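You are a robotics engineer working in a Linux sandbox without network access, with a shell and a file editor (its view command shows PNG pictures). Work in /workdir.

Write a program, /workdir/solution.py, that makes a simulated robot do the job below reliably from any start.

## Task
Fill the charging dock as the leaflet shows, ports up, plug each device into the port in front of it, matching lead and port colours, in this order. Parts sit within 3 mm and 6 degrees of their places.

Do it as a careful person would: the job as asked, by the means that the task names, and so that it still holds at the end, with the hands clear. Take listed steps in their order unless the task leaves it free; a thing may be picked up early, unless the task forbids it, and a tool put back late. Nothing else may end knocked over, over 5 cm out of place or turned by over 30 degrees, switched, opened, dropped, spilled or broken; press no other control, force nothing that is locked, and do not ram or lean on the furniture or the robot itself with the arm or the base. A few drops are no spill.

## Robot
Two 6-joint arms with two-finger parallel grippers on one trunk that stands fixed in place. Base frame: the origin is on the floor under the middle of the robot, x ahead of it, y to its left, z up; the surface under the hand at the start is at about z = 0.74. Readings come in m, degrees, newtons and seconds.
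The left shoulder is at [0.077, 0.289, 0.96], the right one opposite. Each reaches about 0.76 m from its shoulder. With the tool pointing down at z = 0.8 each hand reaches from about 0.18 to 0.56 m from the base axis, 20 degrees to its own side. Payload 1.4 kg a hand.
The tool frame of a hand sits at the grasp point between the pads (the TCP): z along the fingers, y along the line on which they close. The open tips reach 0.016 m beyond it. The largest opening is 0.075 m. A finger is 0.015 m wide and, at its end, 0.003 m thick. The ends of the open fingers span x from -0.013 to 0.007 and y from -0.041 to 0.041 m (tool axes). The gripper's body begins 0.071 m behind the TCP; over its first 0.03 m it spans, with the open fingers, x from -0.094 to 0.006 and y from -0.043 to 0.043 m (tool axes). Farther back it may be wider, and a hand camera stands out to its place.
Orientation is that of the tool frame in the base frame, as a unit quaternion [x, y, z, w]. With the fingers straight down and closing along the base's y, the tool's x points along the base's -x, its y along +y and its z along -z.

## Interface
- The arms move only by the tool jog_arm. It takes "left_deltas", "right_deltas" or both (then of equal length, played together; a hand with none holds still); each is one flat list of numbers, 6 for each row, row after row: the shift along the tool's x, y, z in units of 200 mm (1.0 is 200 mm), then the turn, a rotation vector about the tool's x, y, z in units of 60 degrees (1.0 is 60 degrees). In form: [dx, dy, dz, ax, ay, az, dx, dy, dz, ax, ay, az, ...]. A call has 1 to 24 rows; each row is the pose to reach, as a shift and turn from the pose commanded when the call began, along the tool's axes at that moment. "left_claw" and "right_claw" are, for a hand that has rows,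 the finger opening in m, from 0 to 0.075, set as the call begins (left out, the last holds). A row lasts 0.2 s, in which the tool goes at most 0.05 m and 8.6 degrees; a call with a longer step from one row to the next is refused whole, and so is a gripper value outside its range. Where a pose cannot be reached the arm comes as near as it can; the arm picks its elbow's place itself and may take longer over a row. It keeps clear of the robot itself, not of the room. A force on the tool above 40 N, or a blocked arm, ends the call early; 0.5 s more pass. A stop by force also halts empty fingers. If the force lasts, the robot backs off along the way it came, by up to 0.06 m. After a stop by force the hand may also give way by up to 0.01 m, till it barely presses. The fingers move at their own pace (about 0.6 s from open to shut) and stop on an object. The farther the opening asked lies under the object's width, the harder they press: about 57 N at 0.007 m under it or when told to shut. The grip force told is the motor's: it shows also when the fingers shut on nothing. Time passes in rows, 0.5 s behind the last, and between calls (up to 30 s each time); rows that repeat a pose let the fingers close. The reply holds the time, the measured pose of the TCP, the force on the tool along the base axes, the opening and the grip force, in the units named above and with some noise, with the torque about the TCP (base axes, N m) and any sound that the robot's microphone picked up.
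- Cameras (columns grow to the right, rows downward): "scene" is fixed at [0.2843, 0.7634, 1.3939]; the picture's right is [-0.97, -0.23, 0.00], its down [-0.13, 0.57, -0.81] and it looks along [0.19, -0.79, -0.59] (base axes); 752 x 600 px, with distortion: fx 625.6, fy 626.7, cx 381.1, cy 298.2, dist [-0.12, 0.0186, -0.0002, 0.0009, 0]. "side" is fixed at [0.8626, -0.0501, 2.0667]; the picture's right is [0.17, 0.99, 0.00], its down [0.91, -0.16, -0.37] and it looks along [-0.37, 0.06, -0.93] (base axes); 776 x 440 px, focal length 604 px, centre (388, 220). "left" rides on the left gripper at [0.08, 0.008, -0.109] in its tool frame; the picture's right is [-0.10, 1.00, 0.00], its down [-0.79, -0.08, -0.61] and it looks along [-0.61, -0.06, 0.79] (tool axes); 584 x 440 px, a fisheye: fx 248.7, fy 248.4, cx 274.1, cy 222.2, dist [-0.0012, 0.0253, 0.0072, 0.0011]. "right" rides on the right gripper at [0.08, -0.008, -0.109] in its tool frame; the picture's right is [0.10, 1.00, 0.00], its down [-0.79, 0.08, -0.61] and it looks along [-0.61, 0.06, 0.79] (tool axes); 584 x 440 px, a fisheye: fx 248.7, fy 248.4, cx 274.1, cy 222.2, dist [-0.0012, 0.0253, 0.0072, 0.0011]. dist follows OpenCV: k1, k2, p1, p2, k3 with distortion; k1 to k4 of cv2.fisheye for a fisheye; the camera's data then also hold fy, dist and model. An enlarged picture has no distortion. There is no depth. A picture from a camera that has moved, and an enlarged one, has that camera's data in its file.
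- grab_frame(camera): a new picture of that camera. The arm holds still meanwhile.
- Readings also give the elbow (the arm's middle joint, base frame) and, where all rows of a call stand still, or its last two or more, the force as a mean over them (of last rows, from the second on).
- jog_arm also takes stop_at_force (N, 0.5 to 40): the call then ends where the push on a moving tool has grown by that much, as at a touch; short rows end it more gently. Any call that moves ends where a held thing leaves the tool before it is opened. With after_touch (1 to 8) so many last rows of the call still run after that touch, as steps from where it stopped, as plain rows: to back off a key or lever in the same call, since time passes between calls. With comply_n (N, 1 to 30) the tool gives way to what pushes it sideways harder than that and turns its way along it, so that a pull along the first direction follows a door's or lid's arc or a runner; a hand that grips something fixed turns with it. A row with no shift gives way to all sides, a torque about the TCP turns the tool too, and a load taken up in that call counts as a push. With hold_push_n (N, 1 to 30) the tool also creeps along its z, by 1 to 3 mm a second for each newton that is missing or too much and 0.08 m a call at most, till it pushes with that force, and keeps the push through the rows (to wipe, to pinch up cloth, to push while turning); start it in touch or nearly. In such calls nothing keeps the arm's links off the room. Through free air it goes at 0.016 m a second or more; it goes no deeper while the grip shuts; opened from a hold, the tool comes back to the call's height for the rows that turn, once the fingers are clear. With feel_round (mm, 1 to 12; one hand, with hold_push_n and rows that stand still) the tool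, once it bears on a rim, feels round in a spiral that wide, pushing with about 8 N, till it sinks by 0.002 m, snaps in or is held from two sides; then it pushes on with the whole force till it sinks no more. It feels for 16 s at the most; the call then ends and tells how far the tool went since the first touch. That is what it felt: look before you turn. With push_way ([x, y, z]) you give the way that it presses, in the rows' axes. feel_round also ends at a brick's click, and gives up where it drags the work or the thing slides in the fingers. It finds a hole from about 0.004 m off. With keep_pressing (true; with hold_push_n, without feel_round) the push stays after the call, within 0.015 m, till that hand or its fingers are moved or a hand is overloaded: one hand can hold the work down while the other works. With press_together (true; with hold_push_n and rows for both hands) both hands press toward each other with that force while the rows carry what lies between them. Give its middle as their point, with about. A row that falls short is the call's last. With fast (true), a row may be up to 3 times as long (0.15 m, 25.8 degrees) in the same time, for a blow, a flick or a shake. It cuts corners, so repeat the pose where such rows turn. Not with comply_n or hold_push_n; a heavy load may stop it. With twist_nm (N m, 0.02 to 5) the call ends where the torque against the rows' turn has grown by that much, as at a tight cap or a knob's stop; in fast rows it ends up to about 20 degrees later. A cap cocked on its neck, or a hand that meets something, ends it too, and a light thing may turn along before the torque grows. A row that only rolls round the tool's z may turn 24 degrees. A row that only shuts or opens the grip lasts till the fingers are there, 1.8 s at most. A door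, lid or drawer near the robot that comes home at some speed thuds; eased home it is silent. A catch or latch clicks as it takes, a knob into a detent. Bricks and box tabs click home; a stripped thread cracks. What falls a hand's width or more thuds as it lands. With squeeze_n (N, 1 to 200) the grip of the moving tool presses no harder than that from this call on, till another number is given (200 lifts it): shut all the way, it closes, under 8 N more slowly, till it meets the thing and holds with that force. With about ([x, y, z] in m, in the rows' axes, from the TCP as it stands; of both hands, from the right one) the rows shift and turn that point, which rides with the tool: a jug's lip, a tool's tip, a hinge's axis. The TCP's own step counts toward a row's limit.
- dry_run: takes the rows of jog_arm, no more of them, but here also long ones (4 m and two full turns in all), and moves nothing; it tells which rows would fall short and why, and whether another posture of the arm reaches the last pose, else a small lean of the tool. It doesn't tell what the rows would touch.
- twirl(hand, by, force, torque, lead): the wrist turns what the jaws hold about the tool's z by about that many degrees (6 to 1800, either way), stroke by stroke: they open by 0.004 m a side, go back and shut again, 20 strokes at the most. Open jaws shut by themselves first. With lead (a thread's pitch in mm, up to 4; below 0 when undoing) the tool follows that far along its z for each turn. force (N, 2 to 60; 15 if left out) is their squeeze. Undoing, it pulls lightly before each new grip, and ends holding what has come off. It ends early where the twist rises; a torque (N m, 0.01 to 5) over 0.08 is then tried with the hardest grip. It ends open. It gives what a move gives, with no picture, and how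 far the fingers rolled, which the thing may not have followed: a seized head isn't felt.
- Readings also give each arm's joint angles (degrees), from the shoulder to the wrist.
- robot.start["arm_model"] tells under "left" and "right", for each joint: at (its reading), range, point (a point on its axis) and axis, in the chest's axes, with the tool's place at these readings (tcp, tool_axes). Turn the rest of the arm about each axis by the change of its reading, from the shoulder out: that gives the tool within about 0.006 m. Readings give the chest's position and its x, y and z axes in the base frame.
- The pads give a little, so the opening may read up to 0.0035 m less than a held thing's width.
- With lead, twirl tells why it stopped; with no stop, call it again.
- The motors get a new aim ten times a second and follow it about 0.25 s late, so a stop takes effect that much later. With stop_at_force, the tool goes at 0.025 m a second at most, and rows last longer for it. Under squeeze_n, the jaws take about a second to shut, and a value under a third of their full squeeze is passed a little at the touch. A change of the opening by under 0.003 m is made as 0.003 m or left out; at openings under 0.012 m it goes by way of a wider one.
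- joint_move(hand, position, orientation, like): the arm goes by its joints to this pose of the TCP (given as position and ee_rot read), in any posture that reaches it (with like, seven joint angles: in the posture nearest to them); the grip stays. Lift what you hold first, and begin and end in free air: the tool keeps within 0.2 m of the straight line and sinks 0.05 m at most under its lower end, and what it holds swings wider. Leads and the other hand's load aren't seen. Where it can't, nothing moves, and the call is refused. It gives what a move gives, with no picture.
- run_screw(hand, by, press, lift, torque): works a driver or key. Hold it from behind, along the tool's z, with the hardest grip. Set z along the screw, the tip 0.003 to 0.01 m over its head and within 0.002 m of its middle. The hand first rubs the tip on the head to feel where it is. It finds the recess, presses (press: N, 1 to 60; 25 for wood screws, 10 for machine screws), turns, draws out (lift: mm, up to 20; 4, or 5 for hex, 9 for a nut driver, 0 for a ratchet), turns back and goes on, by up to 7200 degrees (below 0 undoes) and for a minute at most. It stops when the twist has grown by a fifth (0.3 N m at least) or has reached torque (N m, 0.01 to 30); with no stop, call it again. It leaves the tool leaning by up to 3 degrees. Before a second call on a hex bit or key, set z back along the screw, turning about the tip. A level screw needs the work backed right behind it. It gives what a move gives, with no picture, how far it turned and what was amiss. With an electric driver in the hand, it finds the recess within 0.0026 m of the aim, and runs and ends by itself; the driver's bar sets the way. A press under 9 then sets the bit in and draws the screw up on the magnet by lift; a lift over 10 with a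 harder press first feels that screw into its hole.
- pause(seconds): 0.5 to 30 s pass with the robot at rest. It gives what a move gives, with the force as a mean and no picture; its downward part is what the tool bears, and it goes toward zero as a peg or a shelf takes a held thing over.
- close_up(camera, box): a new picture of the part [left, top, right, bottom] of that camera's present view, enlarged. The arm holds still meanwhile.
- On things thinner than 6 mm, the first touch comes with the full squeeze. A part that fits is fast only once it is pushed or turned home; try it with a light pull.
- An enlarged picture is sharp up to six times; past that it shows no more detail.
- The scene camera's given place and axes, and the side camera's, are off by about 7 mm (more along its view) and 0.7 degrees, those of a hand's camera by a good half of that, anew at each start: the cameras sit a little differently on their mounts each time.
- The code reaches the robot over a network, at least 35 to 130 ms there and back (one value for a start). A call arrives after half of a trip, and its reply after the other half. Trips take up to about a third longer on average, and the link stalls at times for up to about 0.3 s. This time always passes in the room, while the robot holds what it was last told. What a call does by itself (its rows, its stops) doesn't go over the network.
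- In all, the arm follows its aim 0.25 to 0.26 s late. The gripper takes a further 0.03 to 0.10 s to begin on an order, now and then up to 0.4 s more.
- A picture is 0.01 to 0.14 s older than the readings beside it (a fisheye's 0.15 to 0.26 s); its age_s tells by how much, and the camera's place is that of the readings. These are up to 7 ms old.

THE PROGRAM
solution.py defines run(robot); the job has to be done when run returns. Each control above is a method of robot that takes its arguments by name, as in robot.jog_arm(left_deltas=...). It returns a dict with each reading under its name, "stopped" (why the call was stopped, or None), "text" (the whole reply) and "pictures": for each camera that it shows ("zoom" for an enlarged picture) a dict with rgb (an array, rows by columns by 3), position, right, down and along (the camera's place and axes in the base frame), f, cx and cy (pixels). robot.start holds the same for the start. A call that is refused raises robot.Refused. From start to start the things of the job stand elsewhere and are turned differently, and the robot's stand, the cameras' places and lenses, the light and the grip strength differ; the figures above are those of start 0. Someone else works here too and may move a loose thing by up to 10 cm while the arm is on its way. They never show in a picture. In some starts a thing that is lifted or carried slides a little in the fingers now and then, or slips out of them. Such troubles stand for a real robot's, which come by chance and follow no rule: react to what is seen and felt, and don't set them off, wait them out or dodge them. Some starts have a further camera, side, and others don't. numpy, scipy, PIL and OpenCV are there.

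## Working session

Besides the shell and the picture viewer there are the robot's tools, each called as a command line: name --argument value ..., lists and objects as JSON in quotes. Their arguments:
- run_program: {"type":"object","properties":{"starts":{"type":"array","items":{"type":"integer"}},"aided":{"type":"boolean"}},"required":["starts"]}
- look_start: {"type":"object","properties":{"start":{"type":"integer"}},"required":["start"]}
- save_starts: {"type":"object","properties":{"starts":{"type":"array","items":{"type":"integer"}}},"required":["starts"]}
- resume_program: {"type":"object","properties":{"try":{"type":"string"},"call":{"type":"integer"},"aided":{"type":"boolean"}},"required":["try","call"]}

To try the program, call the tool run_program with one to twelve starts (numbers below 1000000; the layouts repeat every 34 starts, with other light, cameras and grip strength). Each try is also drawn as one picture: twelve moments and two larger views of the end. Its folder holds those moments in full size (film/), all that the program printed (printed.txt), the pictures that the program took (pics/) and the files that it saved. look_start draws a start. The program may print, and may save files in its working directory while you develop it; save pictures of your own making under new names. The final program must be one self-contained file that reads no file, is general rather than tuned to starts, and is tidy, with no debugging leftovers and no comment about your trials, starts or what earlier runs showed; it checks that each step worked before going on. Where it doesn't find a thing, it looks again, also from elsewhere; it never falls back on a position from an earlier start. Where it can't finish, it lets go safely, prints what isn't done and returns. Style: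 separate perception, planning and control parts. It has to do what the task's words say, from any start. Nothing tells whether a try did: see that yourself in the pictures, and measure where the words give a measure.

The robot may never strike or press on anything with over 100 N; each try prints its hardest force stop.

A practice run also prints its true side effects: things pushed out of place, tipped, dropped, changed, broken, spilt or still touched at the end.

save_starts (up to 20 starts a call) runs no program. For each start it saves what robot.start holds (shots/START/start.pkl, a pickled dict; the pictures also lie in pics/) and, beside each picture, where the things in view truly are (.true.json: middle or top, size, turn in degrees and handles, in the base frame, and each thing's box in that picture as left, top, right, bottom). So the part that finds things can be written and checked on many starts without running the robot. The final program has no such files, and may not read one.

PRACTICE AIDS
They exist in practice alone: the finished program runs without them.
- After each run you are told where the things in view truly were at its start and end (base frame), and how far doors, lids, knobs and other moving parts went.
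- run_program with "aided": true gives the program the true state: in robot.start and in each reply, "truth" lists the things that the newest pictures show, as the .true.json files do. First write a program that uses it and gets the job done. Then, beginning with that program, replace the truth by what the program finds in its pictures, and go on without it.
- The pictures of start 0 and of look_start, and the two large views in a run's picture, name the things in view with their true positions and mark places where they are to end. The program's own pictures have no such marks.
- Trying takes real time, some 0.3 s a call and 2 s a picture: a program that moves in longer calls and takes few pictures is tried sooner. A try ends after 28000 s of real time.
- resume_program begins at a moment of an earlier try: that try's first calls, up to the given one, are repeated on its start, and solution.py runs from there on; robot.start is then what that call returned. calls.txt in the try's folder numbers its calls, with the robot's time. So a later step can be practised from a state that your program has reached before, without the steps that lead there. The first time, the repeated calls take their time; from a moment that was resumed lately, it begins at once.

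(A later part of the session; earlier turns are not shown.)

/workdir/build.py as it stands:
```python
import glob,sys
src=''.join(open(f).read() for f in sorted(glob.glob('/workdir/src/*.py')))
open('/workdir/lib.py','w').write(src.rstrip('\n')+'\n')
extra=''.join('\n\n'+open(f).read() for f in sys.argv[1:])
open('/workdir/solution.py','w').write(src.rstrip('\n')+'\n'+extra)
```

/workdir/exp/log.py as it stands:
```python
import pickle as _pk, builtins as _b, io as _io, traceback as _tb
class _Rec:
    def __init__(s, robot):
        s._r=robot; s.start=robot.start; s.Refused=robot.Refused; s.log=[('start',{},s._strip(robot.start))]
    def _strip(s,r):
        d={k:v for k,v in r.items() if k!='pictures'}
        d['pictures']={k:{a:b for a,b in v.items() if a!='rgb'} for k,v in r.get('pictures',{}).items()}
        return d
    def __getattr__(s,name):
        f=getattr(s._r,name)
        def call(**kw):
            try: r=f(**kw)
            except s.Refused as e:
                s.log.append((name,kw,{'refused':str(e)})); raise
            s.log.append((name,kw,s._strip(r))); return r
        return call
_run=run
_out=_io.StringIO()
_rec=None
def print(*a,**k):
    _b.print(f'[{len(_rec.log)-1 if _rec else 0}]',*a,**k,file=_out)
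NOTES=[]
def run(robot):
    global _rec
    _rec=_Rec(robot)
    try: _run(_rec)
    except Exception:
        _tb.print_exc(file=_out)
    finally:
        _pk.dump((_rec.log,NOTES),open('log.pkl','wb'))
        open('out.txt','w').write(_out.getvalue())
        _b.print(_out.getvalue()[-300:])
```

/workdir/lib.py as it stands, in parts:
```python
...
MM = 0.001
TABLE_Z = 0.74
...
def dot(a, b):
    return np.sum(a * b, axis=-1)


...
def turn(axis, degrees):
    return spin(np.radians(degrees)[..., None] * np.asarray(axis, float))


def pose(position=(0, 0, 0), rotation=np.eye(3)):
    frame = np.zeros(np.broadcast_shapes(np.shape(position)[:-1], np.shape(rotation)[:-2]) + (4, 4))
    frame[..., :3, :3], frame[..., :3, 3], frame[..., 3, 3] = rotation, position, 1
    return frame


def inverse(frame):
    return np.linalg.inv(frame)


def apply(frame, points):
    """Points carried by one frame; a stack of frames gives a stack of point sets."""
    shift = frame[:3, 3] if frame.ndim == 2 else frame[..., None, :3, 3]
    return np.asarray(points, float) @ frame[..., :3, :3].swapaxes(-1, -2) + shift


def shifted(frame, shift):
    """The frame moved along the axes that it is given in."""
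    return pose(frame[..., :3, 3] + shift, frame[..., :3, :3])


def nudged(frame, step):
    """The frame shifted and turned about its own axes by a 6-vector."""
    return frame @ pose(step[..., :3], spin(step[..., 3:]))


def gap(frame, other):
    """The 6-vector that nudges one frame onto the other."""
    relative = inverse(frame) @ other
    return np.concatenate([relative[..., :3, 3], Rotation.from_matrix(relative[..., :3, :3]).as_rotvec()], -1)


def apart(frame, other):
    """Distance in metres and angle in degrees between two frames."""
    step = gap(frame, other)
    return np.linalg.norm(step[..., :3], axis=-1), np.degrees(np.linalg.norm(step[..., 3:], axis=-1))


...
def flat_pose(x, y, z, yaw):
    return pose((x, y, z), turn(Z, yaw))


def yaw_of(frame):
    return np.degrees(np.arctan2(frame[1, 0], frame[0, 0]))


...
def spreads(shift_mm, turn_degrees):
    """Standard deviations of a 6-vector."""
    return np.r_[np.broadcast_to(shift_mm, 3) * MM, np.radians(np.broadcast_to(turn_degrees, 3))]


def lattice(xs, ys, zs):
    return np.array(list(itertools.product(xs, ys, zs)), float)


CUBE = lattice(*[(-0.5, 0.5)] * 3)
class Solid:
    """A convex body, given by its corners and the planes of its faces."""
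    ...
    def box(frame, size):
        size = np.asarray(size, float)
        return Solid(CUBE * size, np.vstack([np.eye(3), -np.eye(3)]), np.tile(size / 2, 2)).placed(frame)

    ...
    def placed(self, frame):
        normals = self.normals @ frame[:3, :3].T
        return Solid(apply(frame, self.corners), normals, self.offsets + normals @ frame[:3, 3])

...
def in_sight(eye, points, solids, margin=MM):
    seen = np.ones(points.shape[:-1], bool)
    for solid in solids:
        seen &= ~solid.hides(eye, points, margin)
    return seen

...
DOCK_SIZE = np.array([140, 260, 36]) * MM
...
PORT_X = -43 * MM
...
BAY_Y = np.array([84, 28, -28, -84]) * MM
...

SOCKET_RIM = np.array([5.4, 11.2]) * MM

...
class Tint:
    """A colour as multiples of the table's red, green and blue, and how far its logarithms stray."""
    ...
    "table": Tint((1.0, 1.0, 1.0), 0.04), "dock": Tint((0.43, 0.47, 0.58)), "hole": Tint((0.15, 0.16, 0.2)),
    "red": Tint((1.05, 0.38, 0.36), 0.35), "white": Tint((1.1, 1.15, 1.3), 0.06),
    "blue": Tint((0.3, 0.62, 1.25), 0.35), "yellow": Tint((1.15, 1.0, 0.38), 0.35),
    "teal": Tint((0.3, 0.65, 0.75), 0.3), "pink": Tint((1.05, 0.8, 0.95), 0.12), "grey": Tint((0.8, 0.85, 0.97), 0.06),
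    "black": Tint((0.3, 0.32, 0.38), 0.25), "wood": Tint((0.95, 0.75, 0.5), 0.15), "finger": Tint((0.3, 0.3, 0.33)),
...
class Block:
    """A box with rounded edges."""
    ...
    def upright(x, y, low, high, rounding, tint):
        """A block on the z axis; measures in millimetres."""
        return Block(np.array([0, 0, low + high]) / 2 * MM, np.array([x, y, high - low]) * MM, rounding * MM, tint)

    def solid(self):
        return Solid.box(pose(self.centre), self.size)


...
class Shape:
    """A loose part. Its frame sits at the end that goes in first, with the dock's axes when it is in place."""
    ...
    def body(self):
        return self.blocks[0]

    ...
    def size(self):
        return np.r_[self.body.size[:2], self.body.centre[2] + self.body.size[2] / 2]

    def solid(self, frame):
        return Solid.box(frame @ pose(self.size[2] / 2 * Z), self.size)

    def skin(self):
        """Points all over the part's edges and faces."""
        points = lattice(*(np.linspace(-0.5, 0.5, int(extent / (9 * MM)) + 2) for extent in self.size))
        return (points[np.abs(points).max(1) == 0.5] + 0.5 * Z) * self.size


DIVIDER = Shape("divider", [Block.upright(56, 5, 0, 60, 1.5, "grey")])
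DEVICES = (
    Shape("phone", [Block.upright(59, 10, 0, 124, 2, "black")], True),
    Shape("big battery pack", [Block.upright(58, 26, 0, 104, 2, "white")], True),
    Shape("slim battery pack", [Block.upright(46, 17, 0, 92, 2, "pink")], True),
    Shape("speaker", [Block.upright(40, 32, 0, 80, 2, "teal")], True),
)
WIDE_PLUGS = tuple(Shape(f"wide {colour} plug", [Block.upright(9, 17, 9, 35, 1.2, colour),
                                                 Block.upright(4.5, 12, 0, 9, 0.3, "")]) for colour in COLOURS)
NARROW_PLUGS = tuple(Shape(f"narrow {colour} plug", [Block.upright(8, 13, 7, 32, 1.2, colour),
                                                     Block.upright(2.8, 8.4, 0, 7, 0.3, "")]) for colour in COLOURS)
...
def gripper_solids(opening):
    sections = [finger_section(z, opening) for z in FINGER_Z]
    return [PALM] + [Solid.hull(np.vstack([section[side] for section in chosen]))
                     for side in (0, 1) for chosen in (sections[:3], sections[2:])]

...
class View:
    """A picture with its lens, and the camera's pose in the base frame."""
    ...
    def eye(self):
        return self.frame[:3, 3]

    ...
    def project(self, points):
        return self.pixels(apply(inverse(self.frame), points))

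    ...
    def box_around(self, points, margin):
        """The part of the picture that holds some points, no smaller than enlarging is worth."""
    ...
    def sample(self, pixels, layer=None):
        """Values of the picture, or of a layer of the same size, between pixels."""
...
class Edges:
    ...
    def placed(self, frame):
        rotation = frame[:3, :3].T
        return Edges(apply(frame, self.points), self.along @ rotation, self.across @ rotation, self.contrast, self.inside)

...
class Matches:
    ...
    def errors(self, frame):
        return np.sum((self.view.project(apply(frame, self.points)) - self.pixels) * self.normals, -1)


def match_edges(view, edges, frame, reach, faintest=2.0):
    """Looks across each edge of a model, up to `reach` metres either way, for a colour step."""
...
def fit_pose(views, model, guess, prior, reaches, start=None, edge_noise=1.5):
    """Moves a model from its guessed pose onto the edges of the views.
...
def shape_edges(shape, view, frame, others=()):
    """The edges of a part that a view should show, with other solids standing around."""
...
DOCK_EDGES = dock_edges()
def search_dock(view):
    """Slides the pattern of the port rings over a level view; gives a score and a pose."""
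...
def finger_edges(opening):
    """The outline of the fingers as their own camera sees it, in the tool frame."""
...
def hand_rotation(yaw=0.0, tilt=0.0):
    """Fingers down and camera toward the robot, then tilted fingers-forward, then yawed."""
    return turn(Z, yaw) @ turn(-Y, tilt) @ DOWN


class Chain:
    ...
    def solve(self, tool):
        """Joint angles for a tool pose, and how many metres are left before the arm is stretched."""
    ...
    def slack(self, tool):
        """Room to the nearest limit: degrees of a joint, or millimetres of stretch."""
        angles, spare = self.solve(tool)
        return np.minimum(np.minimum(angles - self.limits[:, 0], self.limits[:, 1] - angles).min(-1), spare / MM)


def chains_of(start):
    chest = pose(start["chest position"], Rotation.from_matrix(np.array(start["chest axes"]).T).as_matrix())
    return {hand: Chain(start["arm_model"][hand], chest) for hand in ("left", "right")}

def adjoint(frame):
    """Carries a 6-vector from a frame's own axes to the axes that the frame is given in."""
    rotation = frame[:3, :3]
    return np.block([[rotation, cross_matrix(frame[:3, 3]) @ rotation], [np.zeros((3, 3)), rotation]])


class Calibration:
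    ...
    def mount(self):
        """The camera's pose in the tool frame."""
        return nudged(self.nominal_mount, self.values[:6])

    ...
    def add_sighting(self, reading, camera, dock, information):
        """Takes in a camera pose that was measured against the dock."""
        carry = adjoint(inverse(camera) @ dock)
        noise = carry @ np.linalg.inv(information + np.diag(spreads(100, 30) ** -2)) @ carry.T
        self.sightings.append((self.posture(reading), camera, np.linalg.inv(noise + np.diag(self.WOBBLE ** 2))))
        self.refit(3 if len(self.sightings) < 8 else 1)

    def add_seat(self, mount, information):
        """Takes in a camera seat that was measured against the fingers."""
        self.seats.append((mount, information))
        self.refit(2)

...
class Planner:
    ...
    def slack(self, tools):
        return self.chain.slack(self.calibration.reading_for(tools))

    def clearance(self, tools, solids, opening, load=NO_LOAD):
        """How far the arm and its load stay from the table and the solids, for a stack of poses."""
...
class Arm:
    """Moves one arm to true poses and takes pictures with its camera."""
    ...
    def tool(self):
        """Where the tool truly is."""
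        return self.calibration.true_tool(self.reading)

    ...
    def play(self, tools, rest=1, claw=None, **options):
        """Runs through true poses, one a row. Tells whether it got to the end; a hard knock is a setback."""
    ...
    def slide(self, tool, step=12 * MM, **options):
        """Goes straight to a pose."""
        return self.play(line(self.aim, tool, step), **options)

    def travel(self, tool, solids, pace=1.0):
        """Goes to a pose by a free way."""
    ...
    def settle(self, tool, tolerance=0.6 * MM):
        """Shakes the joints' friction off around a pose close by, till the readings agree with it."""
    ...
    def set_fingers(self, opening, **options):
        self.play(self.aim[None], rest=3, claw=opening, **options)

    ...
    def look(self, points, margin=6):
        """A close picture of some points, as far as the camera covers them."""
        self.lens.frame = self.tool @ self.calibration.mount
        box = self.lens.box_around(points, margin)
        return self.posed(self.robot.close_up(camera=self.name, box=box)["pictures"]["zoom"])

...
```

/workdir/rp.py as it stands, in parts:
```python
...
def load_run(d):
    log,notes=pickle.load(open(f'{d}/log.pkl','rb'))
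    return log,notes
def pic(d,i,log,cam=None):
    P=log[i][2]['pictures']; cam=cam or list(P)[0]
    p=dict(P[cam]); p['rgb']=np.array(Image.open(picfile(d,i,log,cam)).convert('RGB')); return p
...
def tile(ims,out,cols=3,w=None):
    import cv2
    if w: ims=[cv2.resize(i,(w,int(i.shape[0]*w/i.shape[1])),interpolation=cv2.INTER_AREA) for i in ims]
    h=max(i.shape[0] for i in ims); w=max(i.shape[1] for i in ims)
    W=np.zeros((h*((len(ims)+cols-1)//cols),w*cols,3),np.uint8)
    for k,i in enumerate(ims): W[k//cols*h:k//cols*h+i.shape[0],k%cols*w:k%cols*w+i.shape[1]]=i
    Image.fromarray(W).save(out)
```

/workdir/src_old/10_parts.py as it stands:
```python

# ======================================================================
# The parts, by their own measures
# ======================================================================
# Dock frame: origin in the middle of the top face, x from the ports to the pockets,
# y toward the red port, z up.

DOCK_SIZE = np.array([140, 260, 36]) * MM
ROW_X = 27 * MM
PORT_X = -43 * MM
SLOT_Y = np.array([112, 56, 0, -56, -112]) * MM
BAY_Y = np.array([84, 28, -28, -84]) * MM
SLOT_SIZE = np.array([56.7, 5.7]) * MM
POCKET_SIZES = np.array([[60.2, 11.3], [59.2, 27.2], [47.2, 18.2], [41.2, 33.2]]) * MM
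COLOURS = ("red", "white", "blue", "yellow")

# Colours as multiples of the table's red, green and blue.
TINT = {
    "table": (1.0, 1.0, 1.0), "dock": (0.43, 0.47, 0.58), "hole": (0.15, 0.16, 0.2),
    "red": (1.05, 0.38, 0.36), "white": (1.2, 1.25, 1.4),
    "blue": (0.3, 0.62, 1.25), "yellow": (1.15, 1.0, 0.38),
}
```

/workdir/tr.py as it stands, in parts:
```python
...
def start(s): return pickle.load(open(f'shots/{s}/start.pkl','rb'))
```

View /tmp/g.png

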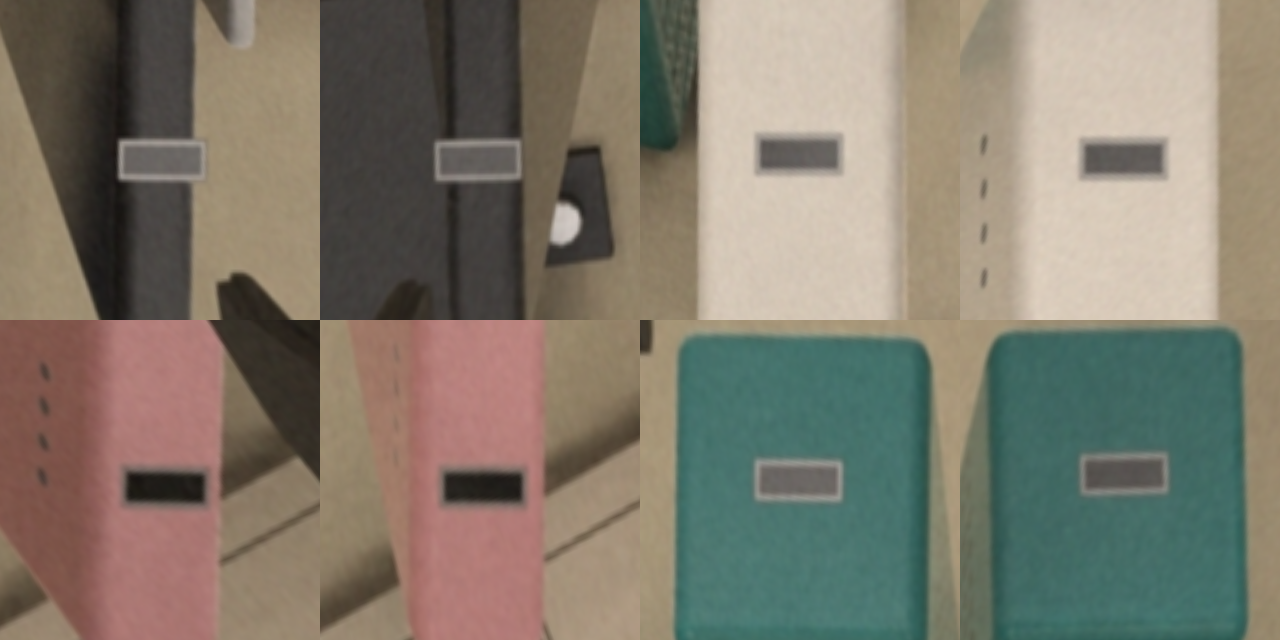

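```bash
cd /workdir && cat > an10.py <<'E'
from rp import *
from lib import *
import copy
np.set_printoptions(linewidth=200,suppress=True,precision=2)
N={'small phone':DEVICES[0],'big battery pack':DEVICES[1],'slim battery pack':DEVICES[2],'pocket speaker':DEVICES[3]}
D={}; RK=[]; ims=[]
for s in (0,2,9,16,25,33):
    d=f'runs/007_start{s}'; log,notes=load_run(d); tab=View(pic(d,0,log,'left')).table
    m=[x for x in notes if x[0]=='finger' and x[1]=='left'][0][4]
    def mk(n):
        v=View(pic(d,n[2],log),tab); v.frame=n[3]; v.blockers=[b.placed(v.frame@inverse(m)) for b in gripper_solids(.075)]; return v
    for nm,S in N.items():
        ns=[n for n in notes if n[0]=='thing' and n[1]['name']==nm]
        if len(ns)==2: t=ns[0][1]; D.setdefault(nm,[]).append(([mk(n) for n in ns],flat_pose(*t['centre'][:2],t['foot_top_z'][0]-.0027,t['yaw']+90)))
    T=log[0][2]['truth']; dv=[t for t in T if t['name']=='dock divider']; ph=[t for t in T if t['name']=='small phone'][0]
    c=np.mean([t['centre'] for t in dv+[ph]],0); 
    RK.append(([mk(n) for n in notes if n[0]=='rack'],flat_pose(c[0],c[1],.7373,dv[0]['yaw']+90)))
    dock=[n for n in notes if n[0]=='cal'][0][2]
    if s in(0,9):
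        v=mk([n for n in notes if n[0]=='thing'][1 if s==0 else 4])
        g=lattice([-70],np.arange(60,140,.2),np.arange(-50,6,.2))*MM
        ims.append(v.sample(v.project(apply(dock,g))).reshape(400,280,3).transpose(1,0,2)[::-1].astype(np.uint8))
def sizefit(S0,data,reaches):
    S=copy.deepcopy(S0); S.has_port=False
    for it in range(3):
        A=[];b=[];zs=[]
        for V,G in data:
            f=fit_pose(V,lambda v,F:shape_edges(S,v,F),G,spreads([10,10,5],[.5,.5,8]),reaches); zs.append(f.frame[2,3])
            for v in V:
                E=shape_edges(S,v,f.frame); mm=match_edges(v,E,f.frame,.8*MM); e=mm.errors(f.frame)
                J=np.stack([(mm.errors(nudged(f.frame,s))-e)/s.sum() for s in np.eye(6)*1e-5],1)
                sg=np.sign(mm.points-S.body.centre); idx=[np.argmin(np.abs(E.points-p).sum(1)) for p in mm.points]
                corner=sg*(np.abs(E.along[idx])<.5)
                K=np.c_[J[:,:3]*corner/2,np.sum(J[:,:3]*(E.across[idx]-corner),1)]
                w=1/(1+(e/.7)**2); 
                H=np.r_[J*w[:,None],np.diag(1/spreads(1,.15))*.3]; P=np.eye(len(H))-H@np.linalg.pinv(H)
                A.append(P@np.r_[K*w[:,None],np.zeros((6,4))]); b.append(P@np.r_[-e*w,np.zeros(6)])
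        x=np.linalg.lstsq(np.vstack(A),np.concatenate(b),rcond=None)[0]
        S.body.size=S.body.size+x[:3]; S.body.rounding=max(S.body.rounding+x[3],1e-4); S.body.centre=S.body.size[2]/2*Z
    print(S.name,S.body.size*1000,S.body.rounding*1000,(np.array(zs)-.776)*1000); return S
for nm,S in N.items(): sizefit(S,D[nm],[6*MM,3*MM,2*MM,1*MM,.7*MM])
S=sizefit(Shape('rack',[Block.upright(80,226,0,20,.5,'wood')]),RK,[8*MM,5*MM,3*MM,2*MM,1*MM])
sizefit(DIVIDER,[(V,G@pose((0,y*MM,.005))) for V,G in RK for y in(-18,18,54,90)],[5*MM,3*MM,2*MM,1*MM,.7*MM])
V,G=RK[0]; f=fit_pose(V,lambda v,F:shape_edges(S,v,F),G,spreads([10,10,5],[.5,.5,8]),[8*MM,5*MM,3*MM,2*MM,1*MM]); print(gap(G,f.frame)*1000)
g=lattice(np.arange(-50,50,.25),np.arange(-130,130,.25),[S.size[2]*1000])*MM
top=V[0].sample(V[0].project(apply(f.frame,g))).reshape(400,1040,3).astype(np.uint8)
tile([np.hstack(ims),top],'/tmp/g.png',1)
E
python3 an10.py
```

```text
phone [ 59.15   9.69 124.09] 1.936375152859229 [-33.72 -28.72 -31.7  -29.32 -31.56 -29.59]
big battery pack [ 58.43  26.23 104.22] 3.1221057984209457 [-37.92 -35.91 -36.53 -37.39]
slim battery pack [45.97 16.7  91.42] 1.9415275872634574 [-32.87 -38.08 -38.45 -38.57 -35.57]
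speaker [39.97 32.19 80.32] 2.5677903255055314 [-38.51 -38.69 -36.98]
rack [ 79.56 225.2   20.6 ] 0.1 [-36.09 -34.47 -38.25 -36.68 -36.25 -35.95]
divider [55.54  4.57 60.13] 1.3031684077250103 [-31.27 -31.11 -30.82 -31.11 -29.57 -29.67 -29.73 -30.   -31.48 -30.82 -30.54 -30.97 -31.3  -29.73 -32.   -32.73 -30.55 -30.32 -30.26 -30.43 -29.77 -29.74 -29.74 -29.87]
[-0.04  1.46  2.59 -0.06  1.15  5.43]
```

View /tmp/g.png

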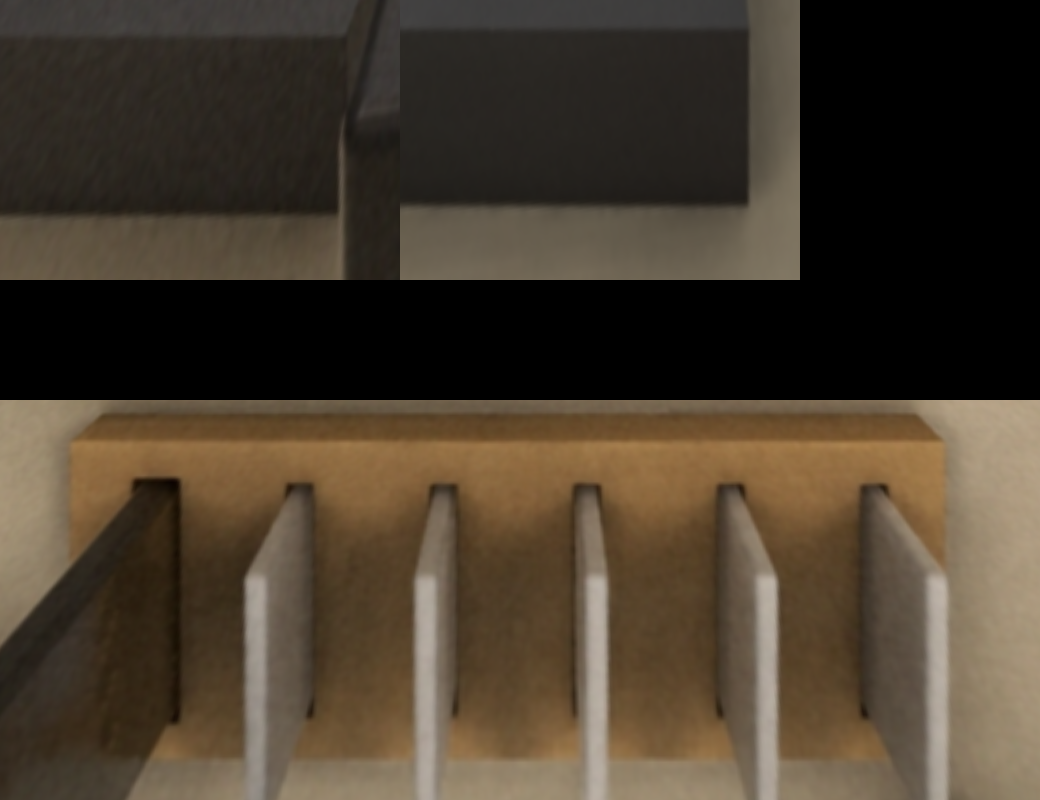

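```bash
cd /workdir && python3 - <<'E'
s=open('src/10_parts.py').read()
s=s.replace('Block.upright(56, 5, 0, 60, 1.5, "grey")','Block.upright(55.5, 4.5, 0, 60, 1.3, "grey")').replace('(58, 26, 0, 104, 2,','(58, 26, 0, 104, 2.5,').replace('(40, 32, 0, 80, 2,','(40, 32, 0, 80, 2.5,')
s=s.replace('np.array([5.4, 11.2])','np.array([5.2, 11.0])')
s=s.replace('DEVICES = (','RACK = Shape("rack", [Block.upright(80, 219, 0, 20.5, 0.3, "wood")])\nRACK_SLOTS = pose(lattice([0], np.arange(-88, 93, 36), [5]) * MM)\nDEVICES = (')
s=s.replace('Tint((0.3, 0.65, 0.75), 0.3), "pink": Tint((1.05, 0.8, 0.95), 0.12)','Tint((0.32, 0.59, 0.65), 0.25), "pink": Tint((0.98, 0.75, 0.84), 0.1)').replace('Tint((1.1, 1.15, 1.3), 0.06)','Tint((1.08, 1.11, 1.2), 0.05)')
open('src/10_parts.py','w').write(s)
s=open('src/54_plan.py').read()
s+='''
    def viewpoints(self, target, distances, solids, opening, swing=60, count=400):
        """Free tool poses from which the camera has a point in clear view, ahead of the fingers."""
        draw = lambda low, high: self.random.uniform(low, high, count)
        bearing = np.degrees(np.arctan2(*(target - self.chain.root)[1::-1]))
        rotations = hand_rotation(0.6 * bearing + draw(-swing, swing), draw(-15, 55))
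        offsets = self.calibration.mount[:3, 3] + turn(-Y, draw(2, 20)) @ Z * draw(*distances)[:, None]
        tools = pose(target - dot(rotations, offsets[:, None]), rotations)
        tools = tools[self.slack(tools) > 7]
        return tools[self.clearance(tools, solids, opening) > self.MARGIN]
'''
open('src/54_plan.py','w').write(s)
E
cat > exp/e3.py <<'E'
U=np.r_[[1000]*3,[57.3]*3]
FINE=[4*MM,3*MM,2*MM,1.2*MM,.8*MM]
STAND=[Solid.box(pose((.05,y,.87)),(.11,.11,.26)) for y in(-.3,.3)]
def first_dock(robot):
    best=None
    for cam in('side','scene'):
        v=View(robot.start['pictures'][cam]); sc,F=search_dock(v)
        if sc>1.1:
            f=fit_pose([v],lambda v,fr:DOCK_EDGES,F,spreads([15,15,1],[.3,.3,4]),[6*MM,4*MM,3*MM,2*MM])
            return flat_pose(*f.frame[:2,3],.776,yaw_of(f.frame))
def sight(a,dock):
    v=a.look(apply(dock,lattice((-.06,.05),(-.11,.11),[0])),15)
    F=search_dock(v)[1] if len(a.calibration.sightings)<4 else dock
    f=fit_pose([v],lambda v,fr:DOCK_EDGES,F,spreads(30,8),[6*MM]+FINE)
    if f.support>.55: a.calibration.add_sighting(v.told@inverse(a.calibration.nominal_mount),dock@inverse(f.frame)@v.frame,dock,f.information)
    print('sight',round(f.support,2),gap(dock,f.frame)*U)
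def seat(a):
    K=a.calibration
    for w in (.02,.075):
        a.set_fingers(w)
        v=a.look(apply(a.tool,lattice([.007],(-w/2-.012,w/2+.012),(.02,-.035)))); v.blockers=[]; v.frame=np.eye(4)
        E=finger_edges(a.opening)
        f=fit_pose([v],lambda v,F:E,inverse(K.mount),spreads(5,.6),[8*MM,6*MM]+FINE)
        m=inverse(f.frame); A=adjoint(m)
        print('seat',round(f.support,2),gap(K.nominal_mount,m)*U)
        if f.support>.6: K.add_seat(m,A.T@f.information@A)
def calib(a,dock,n=8):
    solids=STAND+[Solid.box(pose((.5,0,.81)),(.66,1.2,.16))]
    seat(a)
    T=a.planner.viewpoints(dock[:3,3],(.24,.34),solids,.075,swing=85,count=1500)
    q=a.chain.solve(T)[0]; ch=[int(np.argmin(apart(a.tool,T)[1]))]
    for k in range(n-1): ch.append(int(np.linalg.norm(q[:,None]-q[ch],axis=-1).min(1).argmax()))
    while ch:
        i=min(ch,key=lambda i:np.linalg.norm(q[i]-a.chain.solve(a.tool)[0])); ch.remove(i)
        a.travel(T[i],solids); sight(a,dock)
def park(a):
    a.travel(pose((0.24,a.chain.side*0.52,0.99),hand_rotation(a.chain.side*30,10)),STAND+[Solid.box(pose((.5,0,.81)),(.66,1.2,.16))])
def truth_solids(T,dock):
    S=STAND+[Solid.box(dock@pose(-DOCK_SIZE[2]/2*Z),DOCK_SIZE)]
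    for t in T:
        if 'size' in t and 'plug' not in t['name']: S.append(Solid.box(flat_pose(*t['centre'],t['yaw']),np.array(t['size'])+.006))
    return S
def lying(shape,x,y,heading):
    R=turn(Z,heading)@np.array([[0,0,-1],[0,1,0],[1,0,0.]])@np.diag([-1,-1,1.])
    return pose(np.array([x,y,TABLE_Z+shape.size[0]/2])-R[:,2]*shape.size[2]/2,R)
def note(tag,v,*x): NOTES.append((tag,len(_rec.log)-1,v.frame,v.table,*x))
def shots(robot,p,r=.2):
    for cam in('scene','side'):
        v=View(robot.start['pictures'][cam]); robot.close_up(camera=cam,box=v.box_around(p+CUBE*2*r,0))
E
cat > exp/e3m.py <<'E'
def run(robot):
    np.set_printoptions(linewidth=200,suppress=True,precision=2)
    C=chains_of(robot.start); dock=first_dock(robot); A={h:Arm(robot,h,C[h]) for h in C}
    for a in A.values(): park(a)
    a=A['right']; calib(a,dock); T=robot.start['truth']; S=truth_solids(T,dock); NOTES.append(('dock',dock))
    found={}
    for nm,shape in (('wide white plug',WIDE_PLUGS[1]),('narrow white plug',NARROW_PLUGS[1]),('narrow red plug',NARROW_PLUGS[0]),('wide red plug',WIDE_PLUGS[0])):
        t=[t for t in T if t['name']==nm]
        if not t: continue
        t=t[0]; F=lying(shape,*t['centre'][:2],t['yaw']+90); V=[]
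        for P in a.planner.viewpoints(np.array(t['centre']),(.17,.21),S,.075)[:2]:
            a.travel(P,S); v=a.look(apply(F,shape.skin()),14); V.append(v); note(nm,v,F)
        if not V: continue
        f=fit_pose(V,lambda v,fr:shape_edges(shape,v,fr),F,spreads([2,15,15],[5,1,1]),[14*MM,10*MM,6*MM]+FINE); print(nm,gap(F,f.frame)*U,f.support); found[nm]=f.frame
    F=found['wide red plug']; G=pose((0,0,.028),hand_rotation(0,55))
    H=shifted(F@G,(0,0,.035)); print('slack',a.planner.slack(F@G),a.planner.slack(H),a.planner.clearance((F@G)[None],S,.03))
    a.set_fingers(.032); a.travel(H,S); a.settle(H)
    v=a.look(apply(F,shape.skin()),14)
    f=fit_pose([v],lambda v,fr:shape_edges(shape,v,fr),F,spreads([2,4,4],[3,1,1]),FINE); print('hover',gap(F,f.frame)*U,f.support,f.frame[:3,3]); F=f.frame; note('hover',v,F)
    goal=F@G; low=apply(goal,(-.0051,0,.015))[2]-(F[2,3]-.0045); print('tip height',low*1000)
    goal=shifted(goal,(0,0,.0012-low)); a.slide(goal); a.settle(goal); print('force',a.force)
    v=a.look(apply(F,shape.skin()),14); note('down',v,F)
    a.set_fingers(0.0); print('width',a.opening); I=inverse(a.tool)@F
    def measure(tag,I):
        v=a.look(apply(a.tool@I,shape.skin()),25)
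        f=fit_pose([v],lambda v,fr:shape_edges(shape,v,fr),a.tool@I,spreads([1.5,.5,2],[1,3,1]),FINE); J=inverse(a.tool)@f.frame
        print(tag,gap(I,J)*U,f.support,gap(inverse(G),J)*U); note(tag,v,f.frame); return J,v
    I,v=measure('gripped',I); a.load=apply(I,shape.skin())
    a.slide(shifted(a.aim,(0,0,.05))); shots(robot,F[:3,3]); I,v=measure('lifted',I)
    port=dock@pose((PORT_X,BAY_Y[0],0))
    a.travel(shifted(port,(-.02,0,.04))@inverse(I),S,pace=.6); shots(robot,port[:3,3]+(-.05,-.08,0))
    a.slide(shifted(port,(0,0,.008))@inverse(I))
    for k,h in enumerate((.006,.003,.002)):
        a.settle(shifted(port,(0,0,h))@inverse(I),.4*MM); I,v=measure('over',I)
        f=fit_pose([v],lambda v,fr:DOCK_EDGES[in_sight(v.eye,apply(fr,DOCK_EDGES.points),[shape.solid(a.tool@I)])],dock,spreads(1.5,.3),FINE)
        port=f.frame@pose((PORT_X,BAY_Y[0],0)); print('dock',gap(dock,f.frame)*U,f.support,'plug-port',gap(port,a.tool@I)*U)
    for d in range(0,28,3):
        a.play(shifted(shifted(port,(0,0,-d*MM))@inverse(I),np.array([(.5,.5,.001),(-.5,-.5,.0005),(0,0,0)])*[MM,MM,1]))
        print('push',d,gap(port,a.tool@I)*U,a.force,_rec.log[-1][2]['text'].count('click'))
        if d in(6,15,27): measure('pushed',I)
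    a.slide(shifted(a.tool,(0,0,-.002))); a.set_fingers(.026); print(a.force)
    a.slide(nudged(a.aim,np.array([0,0,-.06,0,0,0]))); shots(robot,port[:3,3]+(-.05,-.08,0))
    v=a.look(apply(port,shape.skin()),25); note('after',v,port); park(a); shots(robot,port[:3,3]+(-.05,-.08,0))
E
python3 build.py exp/e3.py exp/e3m.py exp/log.py; python3 - <<'E'
from lib import *
exec(open('exp/e3.py').read())
F=lying(WIDE_PLUGS[0],.3,-.2,90); print(F.round(3)); print((F@pose((0,0,.028),hand_rotation(0,55))).round(2))
E
```

```text
[[ 0.     1.    -0.     0.3  ]
 [ 0.    -0.    -1.    -0.182]
 [-1.     0.     0.     0.744]
 [ 0.     0.     0.     1.   ]]
[[ 0.    1.    0.    0.3 ]
 [ 0.82 -0.    0.57 -0.21]
 [ 0.57  0.   -0.82  0.74]
 [ 0.    0.    0.    1.  ]]
```

run_program --starts '[11,29,32]' --aided true

```text
start 11: the program ran to its end; ended at 128 s after 95 calls; force stops 0; side effects: none; picture: runs/008_start11/film.png
truly, at the start (base frame, m): dock divider middle [0.406, 0.357, 0.775], turned -102.0 degrees; dock divider middle [0.398, 0.322, 0.775], turned -102.0 degrees; dock divider middle [0.39, 0.287, 0.775], turned -102.0 degrees; dock divider middle [0.382, 0.252, 0.775], turned -102.0 degrees; dock divider middle [0.375, 0.217, 0.775], turned -102.0 degrees; small phone middle [0.367, 0.181, 0.807], turned -102.0 degrees; big battery pack middle [0.614, 0.264, 0.792], turned 106.0 degrees; slim battery pack middle [0.639, -0.03, 0.786], turned -139.0 degrees; pocket speaker middle [0.566, 0.139, 0.78], turned 164.0 degrees; short red lead middle [0.445, -0.317, 0.744]; wide red plug middle [0.385, -0.238, 0.744], turned 28.0 degrees; narrow red plug middle [0.416, -0.221, 0.744], turned 25.0 degrees; short white lead middle [0.605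, -0.213, 0.742]; wide white plug middle [0.587, -0.113, 0.744], turned 0.0 degrees; narrow white plug middle [0.625, -0.115, 0.744], turned 0.0 degrees; short blue lead middle [0.479, -0.298, 0.742]
truly, at the end (base frame, m): dock divider middle [0.406, 0.357, 0.775], turned -102.0 degrees; dock divider middle [0.398, 0.322, 0.775], turned -102.0 degrees; dock divider middle [0.39, 0.287, 0.775], turned -102.0 degrees; dock divider middle [0.382, 0.252, 0.775], turned -102.0 degrees; dock divider middle [0.375, 0.217, 0.775], turned -102.0 degrees; small phone middle [0.367, 0.181, 0.807], turned -102.0 degrees; big battery pack middle [0.614, 0.264, 0.792], turned 106.0 degrees; slim battery pack middle [0.639, -0.03, 0.786], turned -139.0 degrees; pocket speaker middle [0.566, 0.139, 0.78], turned 164.0 degrees; short red lead middle [0.424, -0.027, 0.802]; wide red plug middle [0.432, 0.084, 0.785], turned 89.0 degrees; narrow red plug middle [0.463, -0.167, 0.751], turned -172.0 degrees; short white lead middle [0.605, -0.213, 0.742]; wide white plug middle [0.587, -0.113, 0.744], turned 0.0 degrees; narrow white plug middle [0.625, -0.115, 0.744], turned 0.0 degrees; short blue lead middle [0.476, -0.299, 0.742]
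.   15.5] 0
[83] push 24 [  2.75  -2.42 -11.81  -1.55  -2.43  -0.23] [-11.7  -4.6  14.7] 0
[84] push 27 [  3.12  -2.58 -12.68  -1.65  -2.53  -0.28] [-14.4  -7.7  19.9] 0
[85] pushed [-0.45  0.   -1.08  1.08 -0.56 -0.05] 0.29411764705882354 [13.75  0.19 -0.73  1.3  -1.82 -0.27]
[87] [-0.6 -1.1  0.3]

start 29: the program ran to its end; ended at 132 s after 92 calls; force stops 0; side effects: none; picture: runs/008_start29/film.png
truly, at the start (base frame, m): dock divider middle [0.45, 0.291, 0.775], turned -93.0 degrees; dock divider middle [0.448, 0.255, 0.775], turned -93.0 degrees; dock divider middle [0.447, 0.219, 0.775], turned -93.0 degrees; dock divider middle [0.445, 0.183, 0.775], turned -93.0 degrees; dock divider middle [0.443, 0.148, 0.775], turned -93.0 degrees; small phone middle [0.441, 0.112, 0.807], turned -93.0 degrees; big battery pack middle [0.309, -0.041, 0.792], turned 179.0 degrees; slim battery pack middle [0.562, -0.104, 0.786], turned 157.0 degrees; pocket speaker middle [0.528, 0.189, 0.78], turned 21.0 degrees; short red lead middle [0.398, -0.386, 0.742]; wide red plug middle [0.352, -0.296, 0.744], turned 16.0 degrees; narrow red plug middle [0.389, -0.286, 0.744], turned 16.0 degrees; short white lead middle [0.669, -0.324, 0.742]; wide white plug middle [0.622, -0.234, 0.744], turned 17.0 degrees; narrow white plug middle [0.658, -0.224, 0.744], turned 17.0 degrees; short blue lead middle [0.552, -0.352, 0.746]
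truly, at the end (base frame, m): dock divider middle [0.45, 0.291, 0.775], turned -93.0 degrees; dock divider middle [0.448, 0.255, 0.775], turned -93.0 degrees; dock divider middle [0.447, 0.219, 0.775], turned -93.0 degrees; dock divider middle [0.445, 0.183, 0.775], turned -93.0 degrees; dock divider middle [0.443, 0.148, 0.775], turned -93.0 degrees; small phone middle [0.441, 0.112, 0.807], turned -93.0 degrees; big battery pack middle [0.309, -0.041, 0.792], turned 179.0 degrees; slim battery pack middle [0.562, -0.104, 0.786], turned 157.0 degrees; pocket speaker middle [0.528, 0.189, 0.78], turned 21.0 degrees; short red lead middle [0.477, -0.154, 0.795]; wide red plug middle [0.439, -0.02, 0.788], turned 135.0 degrees; narrow red plug middle [0.397, -0.263, 0.749], turned -46.0 degrees; short white lead middle [0.669, -0.324, 0.742]; wide white plug middle [0.622, -0.234, 0.744], turned 17.0 degrees; narrow white plug middle [0.658, -0.224, 0.744], turned 17.0 degrees; short blue lead middle [0.552, -0.352, 0.746]
5.95 -0.78 -2.39  0.23] [-11.7  -2.   26.9] 0
[81] push 24 [ 7.84  0.66 -6.56 -0.7  -2.9   0.02] [-13.3  -2.9  28.7] 0
[82] push 27 [ 8.53  0.68 -9.14 -0.77 -3.01 -0.13] [-12.9  -3.   28.6] 0
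[83] pushed [ 0.  0. -0. -0.  0.  0.] 0.0 [ 20.61  -0.15   0.33  -0.24 -13.19  -0.88]
[85] [-3.4 -0.1  7. ]

start 32: the program ran to its end; ended at 117 s after 83 calls; force stops 1, the hardest at 41 N; side effects: cd red lead a is still touched; picture: runs/008_start32/film.png
truly, at the start (base frame, m): dock divider middle [0.529, 0.271, 0.775], turned -90.0 degrees; dock divider middle [0.529, 0.235, 0.775], turned -90.0 degrees; dock divider middle [0.529, 0.199, 0.775], turned -90.0 degrees; dock divider middle [0.528, 0.163, 0.775], turned -90.0 degrees; dock divider middle [0.528, 0.127, 0.775], turned -90.0 degrees; small phone middle [0.528, 0.091, 0.807], turned -90.0 degrees; big battery pack middle [0.588, 0.021, 0.792], turned 84.0 degrees; slim battery pack middle [0.592, -0.082, 0.786], turned 135.0 degrees; pocket speaker middle [0.373, 0.043, 0.78], turned -57.0 degrees; short red lead middle [0.411, -0.319, 0.742]; wide red plug middle [0.353, -0.236, 0.744], turned 24.0 degrees; narrow red plug middle [0.388, -0.221, 0.744], turned 24.0 degrees; short white lead middle [0.705, -0.364, 0.742]; wide white plug middle [0.704, -0.262, 0.744], turned -10.0 degrees; narrow white plug middle [0.741, -0.27, 0.744], turned -10.0 degrees; short blue lead middle [0.552, -0.352, 0.742]
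truly, at the end (base frame, m): dock divider middle [0.529, 0.271, 0.775], turned -90.0 degrees; dock divider middle [0.529, 0.235, 0.775], turned -90.0 degrees; dock divider middle [0.529, 0.199, 0.775], turned -90.0 degrees; dock divider middle [0.528, 0.163, 0.775], turned -90.0 degrees; dock divider middle [0.528, 0.127, 0.775], turned -90.0 degrees; small phone middle [0.528, 0.091, 0.807], turned -90.0 degrees; big battery pack middle [0.588, 0.021, 0.792], turned 84.0 degrees; slim battery pack middle [0.592, -0.082, 0.786], turned 135.0 degrees; pocket speaker middle [0.373, 0.043, 0.78], turned -57.0 degrees; short red lead middle [0.405, -0.121, 0.795]; wide red plug middle [0.432, -0.016, 0.785], turned 90.0 degrees; narrow red plug middle [0.417, -0.265, 0.752], turned 172.0 degrees; short white lead middle [0.705, -0.364, 0.742]; wide white plug middle [0.704, -0.262, 0.744], turned -10.0 degrees; narrow white plug middle [0.741, -0.27, 0.744], turned -10.0 degrees; short blue lead middle [0.552, -0.352, 0.742]
    raise Setback(f"the {self.name} arm was stopped: {reply['stopped'] or 'out of reach'}")
<run_path>.Setback: the right arm was stopped: stopped in row 3 (right hand): the force on the tool passed its limit at 41 N (the readings are from after the stop); the commanded pose is now the measured one
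```

```bash
cd /workdir && cat runs/008_start11/out.txt | cut -c1-170; grep -v sight runs/008_start32/out.txt | cut -c1-170 | head -32; python3 - <<'E'
from rp import *
d='runs/008_start11'; log,notes=load_run(d)
ks=[k for k,l in enumerate(log) if l[0]=='close_up']
print(ks,[ (n[0],n[1]) for n in notes[1:]])
fx=[k for k in ks if log[k][1]['camera'] in('scene','side')]
tile([pic(d,k,log)['rgb'] for k in fx],'/tmp/f.png',4,500)
tile([pic(d,n[1],log)['rgb'] for n in notes[1:]][2:],'/tmp/g.png',6,330)
E
```

```text
[4] seat 0.95 [-3.12  1.35 -1.92  0.15  0.25 -0.44]
[6] seat 0.96 [-3.27  1.34 -1.61  0.16  0.32 -0.43]
[8] sight 0.94 [ 5.8  -3.13  1.46 -0.42 -1.81  0.54]
[10] sight 0.91 [-0.15 -0.95 -0.7  -0.02  0.07 -0.06]
[12] sight 0.98 [ 2.16  1.3   2.05  0.21 -0.33 -0.06]
[14] sight 0.98 [-0.9   1.04  0.57 -0.   -0.13  0.13]
[16] sight 0.96 [-0.02 -0.46  0.03 -0.17 -0.06  0.09]
[18] sight 0.92 [ 0.48  0.38  1.34  0.23 -0.13 -0.28]
[20] sight 0.91 [ 0.25 -2.68  0.21 -0.1  -0.02 -0.12]
[22] sight 0.91 [ 1.25 -0.63  1.06  0.02 -0.09 -0.13]
[26] wide white plug [ 1.42  0.29 -6.28  1.25 -1.44  0.16] 0.4368231046931408
[30] narrow white plug [ 1.4   1.33 -9.46 -0.06  0.29 -1.28] 0.6748971193415638
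[34] narrow red plug [ 3.73  0.44 -2.79  0.06  0.2  -0.73] 0.6259541984732825
[38] wide red plug [-0.28  0.78 -2.94 -1.19  0.99  1.37] 0.35294117647058826
[38] slack 33.75419277233 29.081138560050604 [-0.01]
[44] hover [ 0.23 -0.79 -0.97  1.64 -0.55 -0.32] 0.7931034482758621 [ 0.37 -0.22  0.74]
[44] tip height -10.89650867439107
[48] force [4.8 0.1 2.8]
[50] width 0.0161
[51] gripped [ 1.38  2.51  0.52  0.4  -2.92  0.55] 0.6125 [14.54  0.26  0.48  0.27 -3.04 -0.06]
[55] lifted [ 3.87  0.1  -0.2   0.07 -4.76 -0.  ] 0.6 [18.42  0.35  0.49  0.34 -7.81 -0.07]
[65] over [-3.85 -0.14  0.45  0.02  5.31 -0.11] 0.8536585365853658 [14.55  0.22  0.41  0.37 -2.5  -0.16]
[65] dock [-1.18  0.47  0.7  -0.02 -0.01  0.08] 0.7823529411764706 plug-port [-1.8  -1.36  5.05 -0.08  5.18 -0.21]
[68] over [-0.29 -0.03 -0.01 -0.08  0.86 -0.04] 0.8170731707317073 [14.25  0.19  0.38  0.29 -1.64 -0.2 ]
[68] dock [-1.26  0.09  0.43 -0.05  0.02 -0.01] 0.7771428571428571 plug-port [-0.25 -0.33  2.97  0.09  0.88  0.01]
[72] over [-0.08 -0.01 -0.02 -0.07  0.38 -0.03] 0.7951807228915663 [14.18  0.18  0.36  0.23 -1.25 -0.22]
[72] dock [-1.55  0.59  0.23 -0.06  0.02  0.04] 0.7828571428571428 plug-port [ 0.83  0.79  2.92  0.21  0.05 -0.28]
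[73] push 0 [ 1.06 -1.49  0.05 -0.22 -0.29  0.12] [-1.1 -1.3  2. ] 0
[74] push 3 [ 1.33 -1.12 -1.34 -0.12 -0.4   0.18] [0.3 0.5 1.8] 0
[75] push 6 [ 1.63 -1.55 -2.9  -0.27 -0.55 -0.02] [-1.5  0.   4.6] 0
[76] pushed [ 2.38 -0.    0.14  0.04 -4.62 -0.27] 0.7283950617283951 [16.55  0.17  0.56  0.26 -5.87 -0.5 ]
[77] push 9 [ 2.18 -1.77 -4.11 -0.42 -0.97 -0.22] [-1.2  0.9  4.8] 0
[78] push 12 [ 2.42 -1.95 -5.23 -0.83 -1.39 -0.16] [-7.4 -6.6  7.9] 0
[79] push 15 [ 2.43 -1.8  -6.36 -0.99 -1.75 -0.1 ] [-8.2 -6.3 11.5] 0
[80] pushed [  1.47  -0.11   2.28   0.29 -20.93  -0.31] 0.37662337662337664 [ 15.6    0.05   2.68   0.48 -22.18  -0.57]
[81] push 18 [ 2.44 -2.13 -7.92 -1.19 -1.91 -0.19] [-9.8 -5.1 13.9] 0
[82] push 21 [ 2.93 -2.4  -8.61 -1.14 -2.43 -0.28] [-11.7  -3.   15.5] 0
[83] push 24 [  2.75  -2.42 -11.81  -1.55  -2.43  -0.23] [-11.7  -4.6  14.7] 0
[84] push 27 [  3.12  -2.58 -12.68  -1.65  -2.53  -0.28] [-14.4  -7.7  19.9] 0
[85] pushed [-0.45  0.   -1.08  1.08 -0.56 -0.05] 0.29411764705882354 [13.75  0.19 -0.73  1.3  -1.82 -0.27]
[87] [-0.6 -1.1  0.3]
[4] seat 0.99 [-3.4   1.37  4.28  0.05  0.64 -0.24]
[6] seat 0.95 [-3.57  1.38  4.25  0.06  0.73 -0.22]
[26] wide white plug [-0.77  1.09 -1.99  5.34 -3.71  1.17] 0.27941176470588236
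[30] narrow white plug [-1.29 -0.24 -5.01  0.08 -0.61 -1.56] 0.452755905511811
[34] narrow red plug [ 0.1   0.19 -2.47 -0.52 -0.41  0.54] 0.51953125
[38] wide red plug [ 1.31  1.43 -0.41 -0.54 -0.28  2.41] 0.49140893470790376
[38] slack 43.091955970293675 37.77922573472076 [-0.01]
[42] hover [-0.59 -0.16 -0.55  0.45  0.11 -0.67] 0.7862068965517242 [ 0.35 -0.22  0.74]
[42] tip height -10.636906429423387
[46] force [ 3.4 -3.   1.7]
[48] width 0.0163
[49] gripped [ 2.99 -0.1  -0.48 -0.12 -4.64 -0.2 ] 0.5569620253164557 [16.04  0.16  0.9  -0.19 -5.23  0.04]
[53] lifted [ 4.1   0.09 -0.04  0.08 -7.56  0.14] 0.6962025316455697 [ 20.12   0.26   1.23  -0.11 -12.79   0.2 ]
[63] over [-5.59  0.    1.03  0.07  8.59 -0.27] 0.691358024691358 [14.45  0.24  1.01 -0.03 -4.19 -0.08]
[63] dock [ 0.73 -0.6  -0.22 -0.13  0.02 -0.12] 0.9115646258503401 plug-port [-5.68  0.58  7.22  0.27  8.35 -0.35]
[67] over [-0.71 -0.07 -0.12 -0.02  2.98 -0.17] 0.7682926829268293 [13.75  0.18  0.83 -0.04 -1.21 -0.25]
[67] dock [ 0.21  0.68 -0.35 -0.08  0.05  0.03] 0.8273809523809523 plug-port [ 0.03 -1.17  3.02  0.03  2.96 -0.33]
[71] over [-0.04 -0.02 -0.02 -0.07  0.5  -0.24] 0.7804878048780488 [13.71  0.15  0.81 -0.11 -0.7  -0.49]
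[71] dock [ 0.54 -0.5  -0.34 -0.09  0.03 -0.12] 0.8448275862068966 plug-port [-0.07 -0.03  2.15 -0.04  0.51 -0.2 ]
[72] push 0 [ 0.37  0.16  0.94  0.13 -0.29  0.26] [-0.5 -0.2  1.8] 0
[73] push 3 [ 0.3   0.55 -1.37  0.12 -0.29  0.26] [-1.4 -1.1  3.4] 0
[74] push 6 [ 1.34 -0.27 -2.99 -0.08 -0.71  0.16] [-3.4 -3.5  5.5] 0
[75] pushed [ 2.66 -0.03  0.19 -0.12 -5.5  -0.2 ] 0.7 [16.37  0.1   1.03 -0.25 -6.2  -0.69]
[76] push 9 [ 1.73 -0.32 -4.12 -0.44 -1.22 -0.15] [-7.6 -3.9  9.8] 0
[77] push 12 [ 1.81 -0.48 -5.71 -0.54 -1.32 -0.21] [-10.6  -4.6  13.9] 0
[78] push 15 [ 1.81 -0.85 -7.28 -0.75 -1.48 -0.05] [-13.2  -2.4  17.6] 0
[79] pushed [ 0.09 -0.04 -0.   -0.21  0.62 -0.28] 0.7283950617283951 [13.81  0.11  0.81 -0.31 -0.08 -0.77]
[80] push 18 [  1.81  -0.59 -11.09  -1.    -1.58  -0.06] [-12.1  -3.4  13.5] 0
[81] push 21 [  2.3   -1.09 -11.85  -1.    -1.74  -0.05] [-14.1  -3.   18.9] 0
[82] push 24 [  2.53  -1.04 -12.47  -1.    -2.15  -0.31] [-18.9  -6.4  23. ] 0
Traceback (most recent call last):
  File "solution.py", line 1118, in run
[4, 6, 8, 10, 12, 14, 16, 18, 20, 22, 24, 26, 28, 30, 32, 34, 36, 38, 44, 49, 51, 53, 54, 55, 59, 60, 65, 68, 72, 76, 80, 85, 89, 90, 91, 94, 95] [('wide white plug', 24), ('wide white plug', 26), ('narrow white plug', 28), ('narrow white plug', 30), ('narrow red plug', 32), ('narrow red plug', 34), ('wide red plug', 36), ('wide red plug', 38), ('hover', 44), ('down', 49), ('gripped', 51), ('lifted', 55), ('over', 65), ('over', 68), ('over', 72), ('pushed', 76), ('pushed', 80), ('pushed', 85), ('after', 91)]
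```

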